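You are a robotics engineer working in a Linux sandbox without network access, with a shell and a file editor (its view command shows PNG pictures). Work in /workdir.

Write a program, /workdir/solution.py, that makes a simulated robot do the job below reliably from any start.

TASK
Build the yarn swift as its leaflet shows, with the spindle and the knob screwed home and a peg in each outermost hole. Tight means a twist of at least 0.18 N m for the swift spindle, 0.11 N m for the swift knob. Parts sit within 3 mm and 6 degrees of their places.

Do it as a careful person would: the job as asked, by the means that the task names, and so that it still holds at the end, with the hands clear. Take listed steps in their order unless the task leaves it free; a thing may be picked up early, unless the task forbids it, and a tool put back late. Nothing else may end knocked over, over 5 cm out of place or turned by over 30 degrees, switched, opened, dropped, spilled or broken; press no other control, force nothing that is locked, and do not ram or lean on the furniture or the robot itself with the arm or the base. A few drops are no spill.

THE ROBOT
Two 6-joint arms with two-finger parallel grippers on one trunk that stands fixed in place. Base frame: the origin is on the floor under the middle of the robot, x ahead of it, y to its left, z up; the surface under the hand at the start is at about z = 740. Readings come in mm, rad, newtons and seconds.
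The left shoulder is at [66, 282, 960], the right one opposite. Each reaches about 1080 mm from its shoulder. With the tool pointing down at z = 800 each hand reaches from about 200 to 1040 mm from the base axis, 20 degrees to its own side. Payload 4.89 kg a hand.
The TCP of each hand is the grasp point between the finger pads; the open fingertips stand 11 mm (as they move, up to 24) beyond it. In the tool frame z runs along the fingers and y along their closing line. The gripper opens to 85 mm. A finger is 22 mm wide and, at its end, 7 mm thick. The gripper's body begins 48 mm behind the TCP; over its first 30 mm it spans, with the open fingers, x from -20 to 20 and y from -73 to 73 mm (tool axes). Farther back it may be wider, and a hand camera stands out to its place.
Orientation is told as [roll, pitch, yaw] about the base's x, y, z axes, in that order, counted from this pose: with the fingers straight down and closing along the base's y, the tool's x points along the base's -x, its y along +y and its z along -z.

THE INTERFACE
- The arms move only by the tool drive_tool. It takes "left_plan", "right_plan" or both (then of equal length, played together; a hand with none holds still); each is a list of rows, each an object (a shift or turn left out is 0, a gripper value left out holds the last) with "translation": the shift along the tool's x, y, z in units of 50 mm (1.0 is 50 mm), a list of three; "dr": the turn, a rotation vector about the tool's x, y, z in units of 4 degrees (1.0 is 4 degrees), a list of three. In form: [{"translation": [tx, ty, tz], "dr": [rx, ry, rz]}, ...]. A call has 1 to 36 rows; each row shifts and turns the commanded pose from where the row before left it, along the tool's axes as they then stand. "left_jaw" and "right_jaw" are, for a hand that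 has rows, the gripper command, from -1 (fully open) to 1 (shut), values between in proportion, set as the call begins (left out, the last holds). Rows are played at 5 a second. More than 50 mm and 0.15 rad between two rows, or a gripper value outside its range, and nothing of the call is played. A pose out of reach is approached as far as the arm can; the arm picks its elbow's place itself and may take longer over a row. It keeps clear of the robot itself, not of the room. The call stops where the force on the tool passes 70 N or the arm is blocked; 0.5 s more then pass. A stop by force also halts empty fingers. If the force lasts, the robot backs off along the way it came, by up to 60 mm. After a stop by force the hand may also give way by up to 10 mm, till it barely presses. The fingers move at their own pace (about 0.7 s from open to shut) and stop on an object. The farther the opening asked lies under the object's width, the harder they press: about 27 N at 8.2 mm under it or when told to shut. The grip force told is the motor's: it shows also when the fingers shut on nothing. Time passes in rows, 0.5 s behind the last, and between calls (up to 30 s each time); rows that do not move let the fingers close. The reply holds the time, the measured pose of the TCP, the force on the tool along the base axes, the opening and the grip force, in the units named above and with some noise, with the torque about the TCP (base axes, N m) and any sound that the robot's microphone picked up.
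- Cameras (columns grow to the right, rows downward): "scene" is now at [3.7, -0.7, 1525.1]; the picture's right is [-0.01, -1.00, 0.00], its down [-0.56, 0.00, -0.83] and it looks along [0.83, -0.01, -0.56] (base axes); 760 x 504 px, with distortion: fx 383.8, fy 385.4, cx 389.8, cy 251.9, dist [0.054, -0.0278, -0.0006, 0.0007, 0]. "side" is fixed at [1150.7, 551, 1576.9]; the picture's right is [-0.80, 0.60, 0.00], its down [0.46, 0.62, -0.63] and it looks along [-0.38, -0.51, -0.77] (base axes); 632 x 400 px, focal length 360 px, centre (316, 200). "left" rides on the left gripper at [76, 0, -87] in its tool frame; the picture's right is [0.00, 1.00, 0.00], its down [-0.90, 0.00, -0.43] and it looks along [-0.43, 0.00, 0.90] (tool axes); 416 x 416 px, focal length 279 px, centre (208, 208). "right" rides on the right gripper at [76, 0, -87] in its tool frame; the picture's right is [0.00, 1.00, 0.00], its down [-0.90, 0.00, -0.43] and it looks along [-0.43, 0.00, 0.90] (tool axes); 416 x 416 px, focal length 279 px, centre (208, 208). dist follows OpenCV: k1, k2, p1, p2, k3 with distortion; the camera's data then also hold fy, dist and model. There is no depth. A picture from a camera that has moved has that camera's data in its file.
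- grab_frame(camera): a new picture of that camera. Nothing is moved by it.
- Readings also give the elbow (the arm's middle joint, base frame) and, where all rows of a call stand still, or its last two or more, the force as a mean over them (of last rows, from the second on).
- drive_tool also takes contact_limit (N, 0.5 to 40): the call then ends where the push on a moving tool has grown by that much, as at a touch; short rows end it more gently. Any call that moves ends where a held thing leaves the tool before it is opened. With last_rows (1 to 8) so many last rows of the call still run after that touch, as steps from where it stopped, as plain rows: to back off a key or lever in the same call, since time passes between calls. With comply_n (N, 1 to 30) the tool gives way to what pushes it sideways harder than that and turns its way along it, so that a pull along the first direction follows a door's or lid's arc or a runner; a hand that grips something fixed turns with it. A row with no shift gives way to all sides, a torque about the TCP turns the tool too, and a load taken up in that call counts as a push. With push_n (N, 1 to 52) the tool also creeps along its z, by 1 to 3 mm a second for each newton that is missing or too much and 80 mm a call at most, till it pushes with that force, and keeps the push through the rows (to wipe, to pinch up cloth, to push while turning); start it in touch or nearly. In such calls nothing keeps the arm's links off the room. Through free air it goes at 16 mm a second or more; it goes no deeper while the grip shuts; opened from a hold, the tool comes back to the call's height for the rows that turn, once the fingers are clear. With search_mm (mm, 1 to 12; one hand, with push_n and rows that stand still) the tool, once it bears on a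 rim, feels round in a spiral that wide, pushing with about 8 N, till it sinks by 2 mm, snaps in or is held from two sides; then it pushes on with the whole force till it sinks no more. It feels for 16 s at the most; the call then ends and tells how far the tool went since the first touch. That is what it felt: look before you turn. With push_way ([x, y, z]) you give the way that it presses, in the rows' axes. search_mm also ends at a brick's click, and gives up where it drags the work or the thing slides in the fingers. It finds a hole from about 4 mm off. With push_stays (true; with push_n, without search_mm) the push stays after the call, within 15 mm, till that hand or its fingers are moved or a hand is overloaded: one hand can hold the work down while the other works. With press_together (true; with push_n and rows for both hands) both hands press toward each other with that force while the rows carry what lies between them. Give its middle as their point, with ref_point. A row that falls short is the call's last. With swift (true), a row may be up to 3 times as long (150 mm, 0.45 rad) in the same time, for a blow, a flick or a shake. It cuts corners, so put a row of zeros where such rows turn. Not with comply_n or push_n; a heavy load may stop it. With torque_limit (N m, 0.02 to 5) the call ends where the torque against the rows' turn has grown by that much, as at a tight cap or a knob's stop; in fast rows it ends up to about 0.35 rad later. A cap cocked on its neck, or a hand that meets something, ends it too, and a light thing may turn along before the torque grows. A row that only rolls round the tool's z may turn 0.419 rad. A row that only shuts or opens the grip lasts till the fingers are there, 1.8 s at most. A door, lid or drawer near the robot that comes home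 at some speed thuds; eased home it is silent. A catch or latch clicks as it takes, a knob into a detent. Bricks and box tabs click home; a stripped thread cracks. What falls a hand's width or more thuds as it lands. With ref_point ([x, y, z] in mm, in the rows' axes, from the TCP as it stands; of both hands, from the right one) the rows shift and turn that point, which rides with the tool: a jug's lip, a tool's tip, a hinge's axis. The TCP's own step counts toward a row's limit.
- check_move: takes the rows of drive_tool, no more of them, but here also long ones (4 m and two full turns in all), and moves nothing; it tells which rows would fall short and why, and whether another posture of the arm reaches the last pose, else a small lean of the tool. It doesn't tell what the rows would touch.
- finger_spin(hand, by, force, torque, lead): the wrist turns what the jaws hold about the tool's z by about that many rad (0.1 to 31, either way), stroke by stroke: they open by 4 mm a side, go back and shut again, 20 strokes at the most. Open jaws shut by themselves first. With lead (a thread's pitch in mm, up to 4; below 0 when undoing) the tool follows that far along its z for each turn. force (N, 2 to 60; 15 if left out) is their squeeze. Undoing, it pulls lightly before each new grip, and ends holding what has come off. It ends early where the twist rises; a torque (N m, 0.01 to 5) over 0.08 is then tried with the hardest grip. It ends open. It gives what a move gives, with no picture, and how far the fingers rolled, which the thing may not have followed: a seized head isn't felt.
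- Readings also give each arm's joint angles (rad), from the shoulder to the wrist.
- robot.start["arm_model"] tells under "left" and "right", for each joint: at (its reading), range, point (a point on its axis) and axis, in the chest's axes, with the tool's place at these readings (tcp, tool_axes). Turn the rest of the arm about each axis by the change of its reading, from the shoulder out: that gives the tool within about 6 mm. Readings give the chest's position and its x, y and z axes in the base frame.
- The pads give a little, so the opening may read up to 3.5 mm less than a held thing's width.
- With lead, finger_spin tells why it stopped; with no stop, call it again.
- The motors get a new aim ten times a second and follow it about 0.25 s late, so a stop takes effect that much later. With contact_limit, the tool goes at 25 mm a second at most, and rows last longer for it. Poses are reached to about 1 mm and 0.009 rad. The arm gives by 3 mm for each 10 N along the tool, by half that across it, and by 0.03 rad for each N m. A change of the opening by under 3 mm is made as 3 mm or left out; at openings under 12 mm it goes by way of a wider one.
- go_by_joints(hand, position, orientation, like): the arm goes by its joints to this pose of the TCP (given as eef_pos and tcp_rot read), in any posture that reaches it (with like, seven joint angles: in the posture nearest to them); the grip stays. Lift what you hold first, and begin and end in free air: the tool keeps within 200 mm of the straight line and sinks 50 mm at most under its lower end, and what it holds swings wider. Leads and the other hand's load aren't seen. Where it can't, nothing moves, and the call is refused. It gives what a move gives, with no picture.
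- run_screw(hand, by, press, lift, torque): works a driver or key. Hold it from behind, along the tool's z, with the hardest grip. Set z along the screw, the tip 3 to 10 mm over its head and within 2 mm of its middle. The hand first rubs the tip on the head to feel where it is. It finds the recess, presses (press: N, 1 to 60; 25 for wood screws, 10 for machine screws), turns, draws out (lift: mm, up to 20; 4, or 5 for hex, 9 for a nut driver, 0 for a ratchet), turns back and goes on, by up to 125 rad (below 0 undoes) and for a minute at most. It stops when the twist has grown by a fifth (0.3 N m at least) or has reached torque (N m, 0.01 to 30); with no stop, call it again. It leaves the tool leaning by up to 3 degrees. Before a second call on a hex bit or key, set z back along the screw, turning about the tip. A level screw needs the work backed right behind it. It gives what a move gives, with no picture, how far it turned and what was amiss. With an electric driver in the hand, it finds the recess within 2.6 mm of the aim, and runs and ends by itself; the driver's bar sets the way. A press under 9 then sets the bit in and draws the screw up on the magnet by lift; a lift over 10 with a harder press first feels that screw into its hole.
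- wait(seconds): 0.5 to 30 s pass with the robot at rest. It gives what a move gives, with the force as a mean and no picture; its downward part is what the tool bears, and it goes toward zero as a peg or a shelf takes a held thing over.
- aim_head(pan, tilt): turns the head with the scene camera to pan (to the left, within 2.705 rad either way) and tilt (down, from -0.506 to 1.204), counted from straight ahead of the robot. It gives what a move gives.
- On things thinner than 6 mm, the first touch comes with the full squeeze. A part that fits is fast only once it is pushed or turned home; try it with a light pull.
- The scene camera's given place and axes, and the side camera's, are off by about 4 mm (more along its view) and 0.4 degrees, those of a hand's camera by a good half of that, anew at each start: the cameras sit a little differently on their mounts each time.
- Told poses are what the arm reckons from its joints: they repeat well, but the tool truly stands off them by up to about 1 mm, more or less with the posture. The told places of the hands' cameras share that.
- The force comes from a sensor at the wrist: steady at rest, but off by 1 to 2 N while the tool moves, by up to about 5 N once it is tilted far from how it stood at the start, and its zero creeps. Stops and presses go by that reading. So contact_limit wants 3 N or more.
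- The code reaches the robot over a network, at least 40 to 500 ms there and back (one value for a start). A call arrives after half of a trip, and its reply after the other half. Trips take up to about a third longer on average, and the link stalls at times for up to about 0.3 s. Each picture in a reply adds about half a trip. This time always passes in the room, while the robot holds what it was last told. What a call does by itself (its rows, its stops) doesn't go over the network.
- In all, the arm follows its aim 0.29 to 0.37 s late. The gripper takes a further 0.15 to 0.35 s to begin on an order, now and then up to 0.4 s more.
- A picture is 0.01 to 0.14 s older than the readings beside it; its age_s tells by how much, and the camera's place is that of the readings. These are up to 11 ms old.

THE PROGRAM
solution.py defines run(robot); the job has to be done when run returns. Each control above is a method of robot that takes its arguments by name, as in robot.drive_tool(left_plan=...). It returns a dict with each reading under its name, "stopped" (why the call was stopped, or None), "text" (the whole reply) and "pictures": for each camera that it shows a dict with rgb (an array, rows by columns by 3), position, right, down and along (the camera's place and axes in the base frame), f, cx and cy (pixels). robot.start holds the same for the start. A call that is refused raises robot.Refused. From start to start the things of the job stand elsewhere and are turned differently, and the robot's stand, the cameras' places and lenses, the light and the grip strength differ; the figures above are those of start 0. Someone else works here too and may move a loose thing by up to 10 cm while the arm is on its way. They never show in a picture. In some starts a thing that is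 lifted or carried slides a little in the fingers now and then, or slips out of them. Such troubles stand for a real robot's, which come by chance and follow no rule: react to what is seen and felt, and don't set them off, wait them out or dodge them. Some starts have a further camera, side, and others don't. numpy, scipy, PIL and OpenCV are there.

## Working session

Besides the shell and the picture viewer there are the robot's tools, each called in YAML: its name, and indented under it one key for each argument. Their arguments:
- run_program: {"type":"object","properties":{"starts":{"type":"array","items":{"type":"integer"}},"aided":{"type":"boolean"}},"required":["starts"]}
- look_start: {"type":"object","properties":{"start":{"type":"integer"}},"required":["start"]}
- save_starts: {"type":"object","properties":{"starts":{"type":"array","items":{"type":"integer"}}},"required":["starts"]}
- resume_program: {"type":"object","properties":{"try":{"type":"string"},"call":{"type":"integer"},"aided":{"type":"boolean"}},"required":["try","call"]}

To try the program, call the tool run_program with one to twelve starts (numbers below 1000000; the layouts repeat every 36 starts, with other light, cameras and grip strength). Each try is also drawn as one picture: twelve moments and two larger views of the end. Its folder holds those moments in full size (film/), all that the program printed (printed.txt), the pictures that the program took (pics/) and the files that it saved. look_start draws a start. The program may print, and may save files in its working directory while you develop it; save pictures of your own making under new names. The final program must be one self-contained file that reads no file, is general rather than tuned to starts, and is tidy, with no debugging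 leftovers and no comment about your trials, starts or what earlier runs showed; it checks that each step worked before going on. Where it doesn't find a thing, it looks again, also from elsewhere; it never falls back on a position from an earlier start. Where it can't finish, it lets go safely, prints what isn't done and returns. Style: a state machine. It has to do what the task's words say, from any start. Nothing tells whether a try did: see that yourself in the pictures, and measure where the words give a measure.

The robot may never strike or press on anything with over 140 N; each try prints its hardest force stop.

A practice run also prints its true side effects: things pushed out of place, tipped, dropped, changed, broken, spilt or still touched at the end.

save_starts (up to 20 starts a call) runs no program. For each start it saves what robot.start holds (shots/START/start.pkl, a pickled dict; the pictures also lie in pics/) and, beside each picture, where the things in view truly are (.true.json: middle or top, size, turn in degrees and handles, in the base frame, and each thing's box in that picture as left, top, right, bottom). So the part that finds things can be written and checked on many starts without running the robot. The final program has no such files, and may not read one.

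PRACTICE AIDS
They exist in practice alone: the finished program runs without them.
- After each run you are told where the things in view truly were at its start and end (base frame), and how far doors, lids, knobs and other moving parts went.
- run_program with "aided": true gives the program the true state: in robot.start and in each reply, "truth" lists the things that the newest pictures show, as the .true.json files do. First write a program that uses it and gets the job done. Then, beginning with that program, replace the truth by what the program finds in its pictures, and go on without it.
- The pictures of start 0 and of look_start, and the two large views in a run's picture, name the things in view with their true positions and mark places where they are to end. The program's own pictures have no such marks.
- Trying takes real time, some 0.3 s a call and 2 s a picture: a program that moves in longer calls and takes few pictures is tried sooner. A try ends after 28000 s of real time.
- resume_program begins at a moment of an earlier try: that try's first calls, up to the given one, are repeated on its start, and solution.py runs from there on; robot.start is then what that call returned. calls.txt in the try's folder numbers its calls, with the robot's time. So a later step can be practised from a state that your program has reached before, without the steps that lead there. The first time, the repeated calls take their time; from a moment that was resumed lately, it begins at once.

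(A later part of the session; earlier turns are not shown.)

View /workdir/view/m.png

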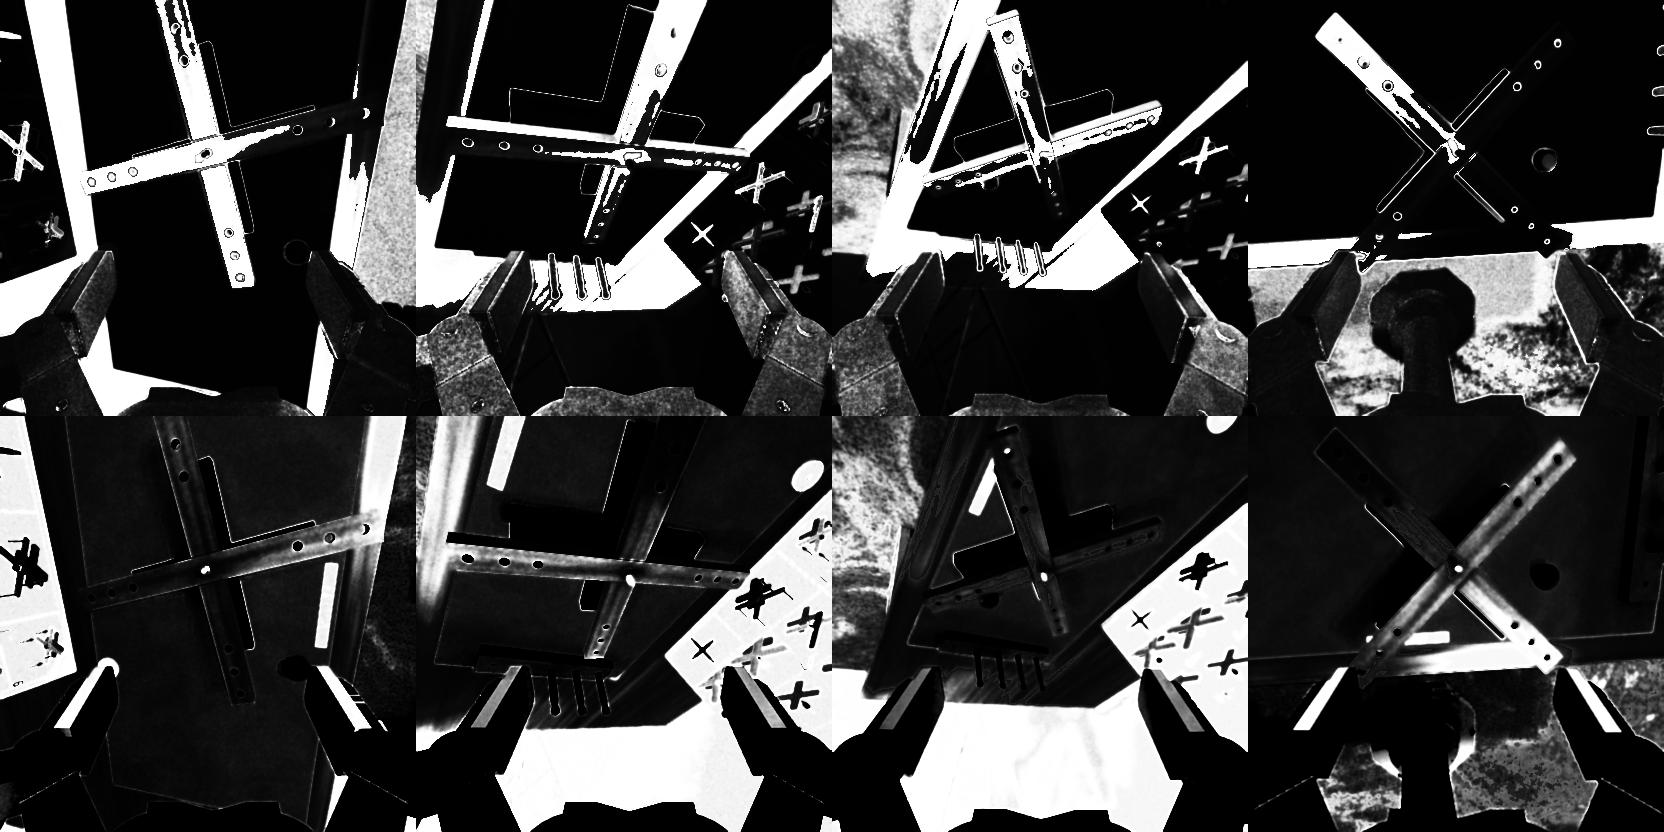

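```bash
cd /workdir; wc src/*.py; cat src/a_geometry.py src/b_parts.py src/c_arm.py
```

```text
   161    603   4731 src/a_geometry.py
   108    709   5373 src/b_parts.py
   204   1406  10629 src/c_arm.py
   290   1917  15875 src/d_pictures.py
   255   1646  12489 src/e_finding.py
   483   3759  29375 src/f_planning.py
   480   2888  24880 src/g_skills.py
   409   1894  18324 src/h_job.py
  2390  14822 121676 total
"""Builds the yarn swift of the leaflet with two arms.

The program keeps a model of where every part lies, fits that model to the hand
cameras' pictures, and plans each grip against it. A state machine (class Job)
goes through the leaflet's steps and checks each one before it goes on.
Lengths are in mm, angles in rad, poses are 4 x 4 matrices in the base frame.
"""
import itertools
from collections import Counter
from dataclasses import dataclass
from enum import Enum

import cv2
import numpy as np
from scipy.spatial.transform import Rotation

# --------------------------------------------------------------------------
# Geometry
# --------------------------------------------------------------------------

AHEAD, LEFT, UP = np.eye(3)
DEG = np.pi / 180


def first(items):
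    return items[0]


def norm(v):
    return np.linalg.norm(v, axis=-1)


def unit(v):
    v = np.asarray(v, float)
    return v / np.maximum(norm(v), 1e-9)[..., None]


def heading(angle):
    return np.array([np.cos(angle), np.sin(angle), 0.0])


def bearing(v):
    return np.arctan2(v[1], v[0])


def wrap(angle, period=2 * np.pi):
    return (angle + period / 2) % period - period / 2


def angle_between(a, b):
    return np.arccos(np.clip(np.sum(unit(a) * unit(b), -1), -1, 1))


def turn(vector):
    return cv2.Rodrigues(np.asarray(vector, float))[0]


def turn_vector(rotation):
    return Rotation.from_matrix(rotation).as_rotvec()


def swing(a, b):
    """The least turn that takes direction a to direction b."""
    axis = np.cross(a, b)
    if norm(axis) < 1e-9:
        axis = np.cross(a, [0.6, 0.48, 0.64])
    return turn(unit(axis) * angle_between(a, b))


def axes(z, x):
    """The rotation with this z axis, and its x axis as near to x as can be."""
    z = unit(z)
    x = unit(x - z * np.dot(x, z))
    return np.stack([x, np.cross(z, x), z], 1)


def pose(position=(0, 0, 0), rotation=np.eye(3)):
    matrix = np.eye(4)
    matrix[:3, :3], matrix[:3, 3] = rotation, position
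    return matrix


FLIP = pose(rotation=turn(AHEAD * np.pi))


def face_up(axis):
    """The half turn, if any, that brings the z of a part with this axis to the top."""
    return np.eye(4) if axis[2] > 0 else FLIP


def inverse(matrix):
    return pose(-matrix[:3, :3].T @ matrix[:3, 3], matrix[:3, :3].T)


def moved(matrix, shift):
    result = np.array(matrix, float)
    result[..., :3, 3] += shift
    return result


def backed(tool, distance):
    return moved(tool, -distance * tool[..., :3, 2])


def turned(matrix, rotation, about=None):
    about = matrix[:3, 3] if about is None else about
    return pose(about + rotation @ (matrix[:3, 3] - about), rotation @ matrix[:3, :3])


def carry(matrices, points):
    """Points (k, 3) taken along by one pose or by a stack of poses."""
    return points @ np.swapaxes(matrices[..., :3, :3], -1, -2) + matrices[..., None, :3, 3]


def grid(*values):
    return np.array(list(itertools.product(*values)), float)


def line(a, b, spacing):
    a, b = np.asarray(a, float), np.asarray(b, float)
    return np.linspace(a, b, int(np.ceil(norm(b - a) / spacing)) + 1)


def ring(radius, height, count=24):
    angles = np.arange(count) * 2 * np.pi / count
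    return np.stack([radius * np.cos(angles), radius * np.sin(angles), np.full(count, height)], 1)


class Box:
    def __init__(self, low, high):
        self.low, self.high = np.array(low, float), np.array(high, float)
        self.corners = grid(*zip(low, high))

    def distance(self, points):
        excess = np.maximum(self.low - points, points - self.high)
        return norm(np.maximum(excess, 0)) + np.minimum(excess.max(-1), 0)

    def surface(self):
        edges = [(a, b) for a, b in itertools.combinations(self.corners, 2) if np.sum(a != b) == 1]
        return np.unique(np.vstack([line(a, b, 14) for a, b in edges]), axis=0)


class Round:
    """A convex body turned about z, given as (height, diameter) pairs."""

    def __init__(self, *profile):
        self.profile = np.array(profile, float)
        self.corners = np.vstack([ring(d / 2, z) for z, d in profile])

    def distance(self, points):
        heights, diameters = self.profile.T
        z = points[..., 2]
        radial = norm(points[..., :2]) - np.interp(z, heights, diameters) / 2
        axial = np.maximum(heights[0] - z, z - heights[-1])
        return np.hypot(np.maximum(radial, 0), np.maximum(axial, 0)) + np.minimum(np.maximum(radial, axial), 0)

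    def surface(self):
        heights, diameters = self.profile.T
        levels = np.union1d(heights, np.arange(heights[0], heights[-1], 12))
        widths = np.interp(levels, heights, diameters)
        return np.vstack([ring(d / 2, z, 12 if d > 16 else 6) for z, d in zip(levels, widths)])
# --------------------------------------------------------------------------
# The parts
# --------------------------------------------------------------------------

TABLE_TOP = 740.0
BOARD_SIZE = np.array([360.0, 760.0, 9.0])
BOARD_TOP = TABLE_TOP + BOARD_SIZE[2]
PEG_RADIUS = 155.0
HOLDER_FLOOR = 8.0  # how high the pegs stand in their holder


class Shape:
    """Convex bodies with their colours, and rims as (middle, outward z, diameter; below 0 for no hole).

    A bar lies along x with its notch towards +z; a round part has its upper end towards +z.
    """

    def __init__(self, bodies, rims=(), size=None, band=None):
        self.bodies, self.rims, self.size, self.band = bodies, rims, size, band
        self.is_bar = size is not None
        self.colour = bodies[0][1]
        self.surface = np.vstack([body.surface() for body, _ in bodies])
        self.radius = norm(self.surface).max()
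        self.middle = UP * (np.mean(band[:2]) if band else 0)

    def distance(self, points):
        return np.min([body.distance(points) for body, _ in self.bodies], axis=0)

    def marks(self, eye):
        """What an eye sees within the outline: (kind, points, directions along the edge).

        An "inner" edge has to show; at a "blank", where the other face has one, none may.
        """
        marks = [("inner" if diameter > 0 else "blank", np.add(middle, ring(abs(diameter) / 2, 0, 10)),
                  np.cross(ring(1, 0, 10), UP) * side)
                 for middle, side, diameter in self.rims if side * unit(eye - middle)[2] > 0.5]
        if self.is_bar and abs(unit(eye)[2]) > 0.5:
            _, width, height = self.size
            points = grid((-width / 2 - 0.3, width / 2 + 0.3), np.linspace(-0.35, 0.35, 10) * width,
                          [np.sign(eye[2]) * height / 2])
            marks.append(("inner" if eye[2] > 0 else "blank", points, -np.sign(points[:, :1]) * LEFT))
        return [(kind, *(np.vstack([mark[i] for mark in marks if mark[0] == kind]) for i in (1, 2)))
                for kind in sorted({mark[0] for mark in marks})]


def bar(length, width, height, colour, bore, other_holes=(), insert=None):
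    l, w, h, notch = length / 2, width / 2, height / 2, width / 2 + 0.3
    bodies = [Box((-notch, -w, -h), (notch, w, 0)), Box((-l, -w, -h), (-notch, w, h)), Box((notch, -w, -h), (l, w, h))]
    rims = [((0, 0, 0), 1, insert or bore), ((0, 0, -h), -1, bore)]
    rims += [((x, 0, side * h), side, 9.6) for x in other_holes for side in (1, -1)]
    return Shape([(body, colour) for body in bodies], rims, size=np.array([length, width, height], float))


SWIFT_FOOT = bar(240, 40, 18, "red", 6.4, insert=12.4)
CROSS_FOOT = bar(240, 40, 18, "red", 6.4)
ARM = bar(340, 30, 16, "pale", 8.6, (-PEG_RADIUS, -125, -95, 95, 125, PEG_RADIUS))
# band: the stretch of a round part that is gripped, as (from, to, diameter)
WASHER = Shape([(Round((-4, 34.8), (-3.4, 36), (3.4, 36), (4, 34.8)), "white")],
               [((0, 0, 4), 1, 8.8), ((0, 0, -4), -1, 8.8)], band=(-3.5, 3.5, 36))
KNOB = Shape([(Round((-7.3, 21.3), (-3, 31.4), (7.8, 31.4), (13.3, 21.5)), "yellow"),
              (Round((-11, 21.3), (-4, 21.3)), "yellow")],
             [((0, 0, -11), -1, 8.0), ((0, 0, 13.3), 1, -8.0)], band=(-3, 7.8, 31.4))
SPINDLE = Shape([(Round((-29.4, 24.5), (-26.4, 29.5), (-2, 29.5), (0.3, 26.5)), "red"),
                 (Round((-44, 4.4), (-43, 5.3), (-29, 5.3)), "steel"),
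                 (Round((0, 7.7), (43.5, 7.7), (45, 6)), "steel")], band=(-27, -2, 29.5))
PEG = Shape([(Round((-35.5, 13.4), (25.5, 13.4), (33, 10.7)), "brown"),
             (Round((33, 10.7), (42, 15.3), (48, 14.3), (49.5, 8)), "brown"),
             (Round((-49.5, 7.6), (-48.5, 8.8), (-35, 8.8)), "brown")], band=(-33, 24, 13.7))
HOLDER = Shape([(Box((-125, -24, -11), (125, 24, 11)), "green")], [((-100, 0, 11), 1, 6.6)])
BOARD = Shape([(Box(-BOARD_SIZE / 2, BOARD_SIZE / 2), "green")])
# The room that the leaflet, which leans back behind the board, may take up.
LEAFLET = Shape([(Box((x, -290, 0), (460, 290, top)), "white")
                 for x, top in ((215, 40), (235, 90), (260, 150), (290, 210), (320, 280))])


class Part:
    def __init__(self, name, shape, at=None):
        self.name, self.shape, self.pose = name, shape, at
        self.misses = []  # the places at which a close look has not found it

    @property
    def position(self):
        return self.pose[:3, 3]

    @property
    def axis(self):
        return self.pose[:3, 2]

    @property
    def middle(self):
        """The middle of the stretch that is gripped."""
        return carry(self.pose, self.shape.middle[None])[0]

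    def distance(self, points):
        return self.shape.distance((points - self.position) @ self.pose[:3, :3])


def clearance(points, radii, parts, limit=60.0):
    """The least room between spheres (..., k, 3) and the table or these parts, up to limit."""
    radii = np.broadcast_to(radii, points.shape[:-1])
    room = np.minimum(points[..., 2] - TABLE_TOP - radii, limit)
    for part in parts:
        corners = carry(part.pose, part.shape.surface)
        reach = (radii + limit)[..., None]
        near = np.all((points > corners.min(0) - reach) & (points < corners.max(0) + reach), -1)
        if near.any():
            room[near] = np.minimum(room[near], part.distance(points[near]) - radii[near])
    return room.min(-1)
# --------------------------------------------------------------------------
# The arms: reach, bulk and motion
# --------------------------------------------------------------------------

TOOL_DOWN = np.diag([-1.0, 1.0, -1.0])
CAMERA_MOUNT = pose((76, 0, -87), axes([-0.43, 0, 0.903], LEFT))
UPPER_ARM, FOREARM, WRIST_OFFSET, WRIST_LINK, TOOL_LENGTH = 425.0, 392.0, 134.0, 100.0, 242.0
MAX_STRETCH, MAX_ROLL = 808.0, 168 * DEG
WIDEST = 85.0


class Setback(Exception):
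    """Something did not go as planned; part is what may no longer be where it was thought to be."""

    def __init__(self, message, part=None):
        super().__init__(message)
        self.part = part


def fingertip(gap):
    """How far the fingertips stand beyond the TCP."""
    return float(np.interp(gap, [0, 15, 30, 45, 60, 85], [24.6, 24.8, 24.2, 22.4, 19.3, 11.5]))


def gripper_spheres(gap):
    """The gripper with its camera as spheres (x, y, z, radius) in the tool frame."""
    tip, inner = fingertip(gap), gap / 2
    finger = [(x, inner + y, tip - back, 0) for x in (-11, -5.5, 0, 5.5, 11)
              for y, back in ((0, 0), (0, 9), (0, 18), (0, 27), (0, 37), (7, 0), (8, 7), (13, 14), (14, 22), (14, 30))]
    knuckle, elbow = (inner + 10, tip - 44), (inner + 24, tip - 50)
    joint = (55 + 0.1 * gap, -68 - 0.28 * gap)
    for a, b in ((knuckle, elbow), (elbow, joint), (knuckle, (14, -78)), (joint, (30, -95))):
        finger += [(x, y, z, 8) for y, z in line(a, b, 13) for x in (-10, 10)]
    finger = np.array(finger, float)
    palm = [(x, y, z, 10) for x in (-10, 10) for y, z in ((0, -58), (-14, -60), (14, -60), (-30, -74), (30, -74))]
    body = [(x, y, z, 20) for x, y, z in np.vstack([ring(21, -98, 8), ring(21, -122, 8)])]
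    body += [(0, 0, z, 43) for z in (-150, -185, -220)]
    fittings = [(83, 0, -100, 20), (58, 0, -112, 10)] + [(-46, y, z, 16) for y in (-9, 9) for z in (-92, -108)]
    return np.vstack([finger, finger * [1, -1, 1, 1], palm, body, fittings])


def touching(spot, rotation):
    """The tool pose, turned like this, whose shut fingers have their lowest point at the spot."""
    spheres = gripper_spheres(0.0)
    points = spheres[spheres[:, 3] == 0, :3] @ rotation.T
    return pose(spot - points[points[:, 2] < points[:, 2].min() + 0.1].mean(0), rotation)


class Posture:
    """How an arm stands for each of a stack of tool poses."""

    def __init__(self, side, tools):
        self.tools = tools = np.asarray(tools)
        self.side, self.shoulder = side, np.array([60.0, 420.0 * side, 960.0])
        along = tools[..., :3, 2]
        self.wrist = tools[..., :3, 3] - TOOL_LENGTH * along - self.shoulder
        pan = (np.arctan2(self.wrist[..., 1], self.wrist[..., 0])
               + side * np.arcsin(np.minimum(WRIST_OFFSET / norm(self.wrist[..., :2]), 1)))
        self.out = np.stack([np.cos(pan), np.sin(pan), 0 * pan], -1)
        self.across = np.cross(UP, self.out)
        self.link = unit(np.cross(along, self.across))
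        self.end = self.wrist - WRIST_LINK * self.link + side * WRIST_OFFSET * self.across
        self.stretch = norm(self.end)
        x = tools[..., :3, 0]
        self.roll = np.arctan2(np.sum(np.cross(self.link, x) * along, -1), -np.sum(self.link * x, -1))
        self.reachable = ((self.stretch < MAX_STRETCH) & (self.stretch > 260) & (np.abs(self.roll) < MAX_ROLL)
                          & (np.abs(np.sum(along * self.across, -1)) < 0.88) & (along[..., 2] < -0.3))

    def strain(self):
        """A cost that grows as the tool leans and as the arm nears its limits."""
        lean = angle_between(self.tools[..., :3, 2], -UP)
        cost = lean / (45 * DEG) + 0.5 * (self.roll / MAX_ROLL) ** 4 + (np.maximum(self.stretch - 700, 0) / 110) ** 2
        return np.where(self.reachable, cost, np.inf)

    def spheres(self):
        """The arm's links as spheres: middles (..., k, 3) and radii (k)."""
        span = np.minimum(self.stretch, UPPER_ARM + FOREARM - 1)[..., None]
        foot = (UPPER_ARM ** 2 + span ** 2 - FOREARM ** 2) / (2 * span)
        way = unit(self.end)
        elbow = foot * way + np.sqrt(np.maximum(UPPER_ARM ** 2 - foot ** 2, 0)) * np.cross(way, self.across)
        inward = -self.side * WRIST_OFFSET * self.across
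        chain = [(0.5 * elbow + inward, elbow + inward, 5), (elbow, self.end, 9),
                 (self.end, self.end + 1.15 * inward, 4), (self.end + inward, self.wrist, 3),
                 (self.wrist, self.wrist - 15 * self.tools[..., :3, 2], 2)]
        middles = [a + (b - a) * share for a, b, count in chain for share in np.linspace(0, 1, count)]
        return np.stack(middles, -2) + self.shoulder, np.array([62.0] * 6 + [48.0] * 7 + [62.0] * 2 + [48.0] * 8)


def with_roll(side, position, along, roll):
    """The tool pose at this position and direction with the wrist rolled this far."""
    link = Posture(side, pose(position, axes(along, -AHEAD))).link
    return pose(position, axes(along, turn(-unit(along) * roll) @ -link))


def sweep(side, start, end, step=40.0, step_angle=0.12):
    """Tool poses along the straight way from start to end, within the wrist's range."""
    rolls = Posture(side, [start, end]).roll
    tilt = turn_vector(swing(start[:3, 2], end[:3, 2]))
    count = int(np.ceil(max(norm(end[:3, 3] - start[:3, 3]) / step,
                            (abs(rolls[1] - rolls[0]) + norm(tilt)) / step_angle, 1)))
    shares = np.arange(1, count + 1) / count
    if norm(turn_vector(start[:3, :3].T @ end[:3, :3])) < 0.2 and abs(rolls[1] - rolls[0]) < 2:
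        whole = turn_vector(end[:3, :3] @ start[:3, :3].T)
        return [moved(turned(start, turn(whole * s)), s * (end[:3, 3] - start[:3, 3])) for s in shares]
    return [with_roll(side, start[:3, 3] + s * (end[:3, 3] - start[:3, 3]), turn(tilt * s) @ start[:3, 2],
                      rolls[0] + s * (rolls[1] - rolls[0])) for s in shares]


class Hand:
    """One arm: its readings, its commanded pose and what it holds."""

    def __init__(self, robot, name, side):
        self.robot, self.name, self.side = robot, name, side
        self.camera, self.rest = Camera(), pose((480, 400 * side, 1020), TOOL_DOWN)
        # The part between the fingers, its pose in the tool frame, the gap when it was taken, and where it lay.
        self.held, self.grip, self.width, self.origin = None, None, 0.0, None
        # Its pose there when it was taken or last slid, and the level axes of the taking in the tool frame.
        self.taken, self.level = None, None
        self.read(robot.start)
        self.aim = self.tool

    def read(self, reply):
        name = self.name
        rotation = Rotation.from_euler("xyz", reply[name + "_tcp_rot"]).as_matrix() @ TOOL_DOWN
        self.tool = pose(reply[name + "_eef_pos"], rotation)
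        self.gap = reply[name + "_finger_gap"]
        if self.held:
            self.held.pose = self.tool @ self.grip

    @property
    def is_parked(self):
        return norm(self.tool[:3, 3] - self.rest[:3, 3]) < 10

    def spheres(self, tools=None, gap=None):
        """Gripper and links as spheres, at the present pose or at a stack of poses."""
        tools = self.tool if tools is None else np.asarray(tools)
        gripper = gripper_spheres(self.gap if gap is None else gap)
        links, radii = Posture(self.side, tools).spheres()
        return np.concatenate([carry(tools, gripper[:, :3]), links], -2), np.append(gripper[:, 3], radii)

    def follow(self, tools, gap=None, **options):
        """Drives through these tool poses; tells whether the contact_limit or torque_limit ended it."""
        rows, last = [], self.aim
        for tool in tools:
            step = inverse(last) @ tool
            spin = turn_vector(step[:3, :3])
            count = int(np.ceil(max(norm(step[:3, 3]) / 48, norm(spin) / 0.145, 1)))
            rows += [{"translation": (turn(-spin * i / count) @ step[:3, 3] / count / 50).tolist(),
                      "dr": (spin / count / (4 * DEG)).tolist()} for i in range(count)]
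            last = tool
        if gap is not None:
            options[self.name + "_jaw"] = float(np.clip(1 - 2 * gap / WIDEST, -1, 1))
        for start in range(0, len(rows), 36):
            reply = self.robot.drive_tool(**{self.name + "_plan": rows[start:start + 36]}, **options)
            if reply["stopped"]:
                break
        self.read(reply)
        self.track(self.tool if reply["stopped"] or "push_n" in options else last)
        stop = reply["stopped"] or ""
        if self.held and ("left the tool" in stop or self.gap < self.width - 4):
            part, self.held = self.held, None
            raise Setback(f"the {part.name} slipped out of the fingers", part)
        if stop and "asked" not in stop and "search_mm" not in options:
            raise Setback(f"the {self.name} arm was stopped: {stop}")
        return bool(stop)

    def track(self, aim):
        """Keeps the commanded pose, which is never told, within the arm's precision of the measured one."""
        offset = np.clip(aim[:3, 3] - self.tool[:3, 3], -0.7, 0.7)
        twist = np.clip(turn_vector(aim[:3, :3] @ self.tool[:3, :3].T), -0.006, 0.006)
        self.aim = moved(turned(self.tool, turn(twist)), offset)

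    def drive(self, *waypoints, step=40.0, **options):
        """Goes straight from waypoint to waypoint, by step mm a row, with a rest at each."""
        tools, last = [], self.aim
        for waypoint in waypoints:
            tools += sweep(self.side, last, waypoint, step, min(0.14, step / 280 + 0.01)) + [waypoint]
            last = waypoint
        return self.follow(tools, **options)

    def press_down(self, force, shifts, **options):
        """Presses straight down for one row at each of these shifts from the present pose."""
        self.follow([moved(self.aim, shift) for shift in shifts], push_n=force, push_way=(-self.tool[2, :3]).tolist(),
                    **options)

    def set_gap(self, gap):
        self.follow([self.aim], gap=gap)

    def take(self, part, grip):
        self.held, self.grip, self.taken, self.width = part, grip, grip, self.gap
        self.level = axes(self.tool[2, :3], np.cross(LEFT, self.tool[2, :3]))
        part.pose = self.tool @ grip

    def let_go(self, gap):
        self.held = None
        self.set_gap(gap)

    def spin(self, by, lead, torque):
        """Turns what is between the fingers; tells whether the twist reached the torque."""
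        self.held = None
        reply = self.robot.finger_spin(hand=self.name, by=by, lead=lead, torque=torque)
        self.read(reply)
        self.track(self.tool)
        return "torque asked" in (reply["stopped"] or "")
```

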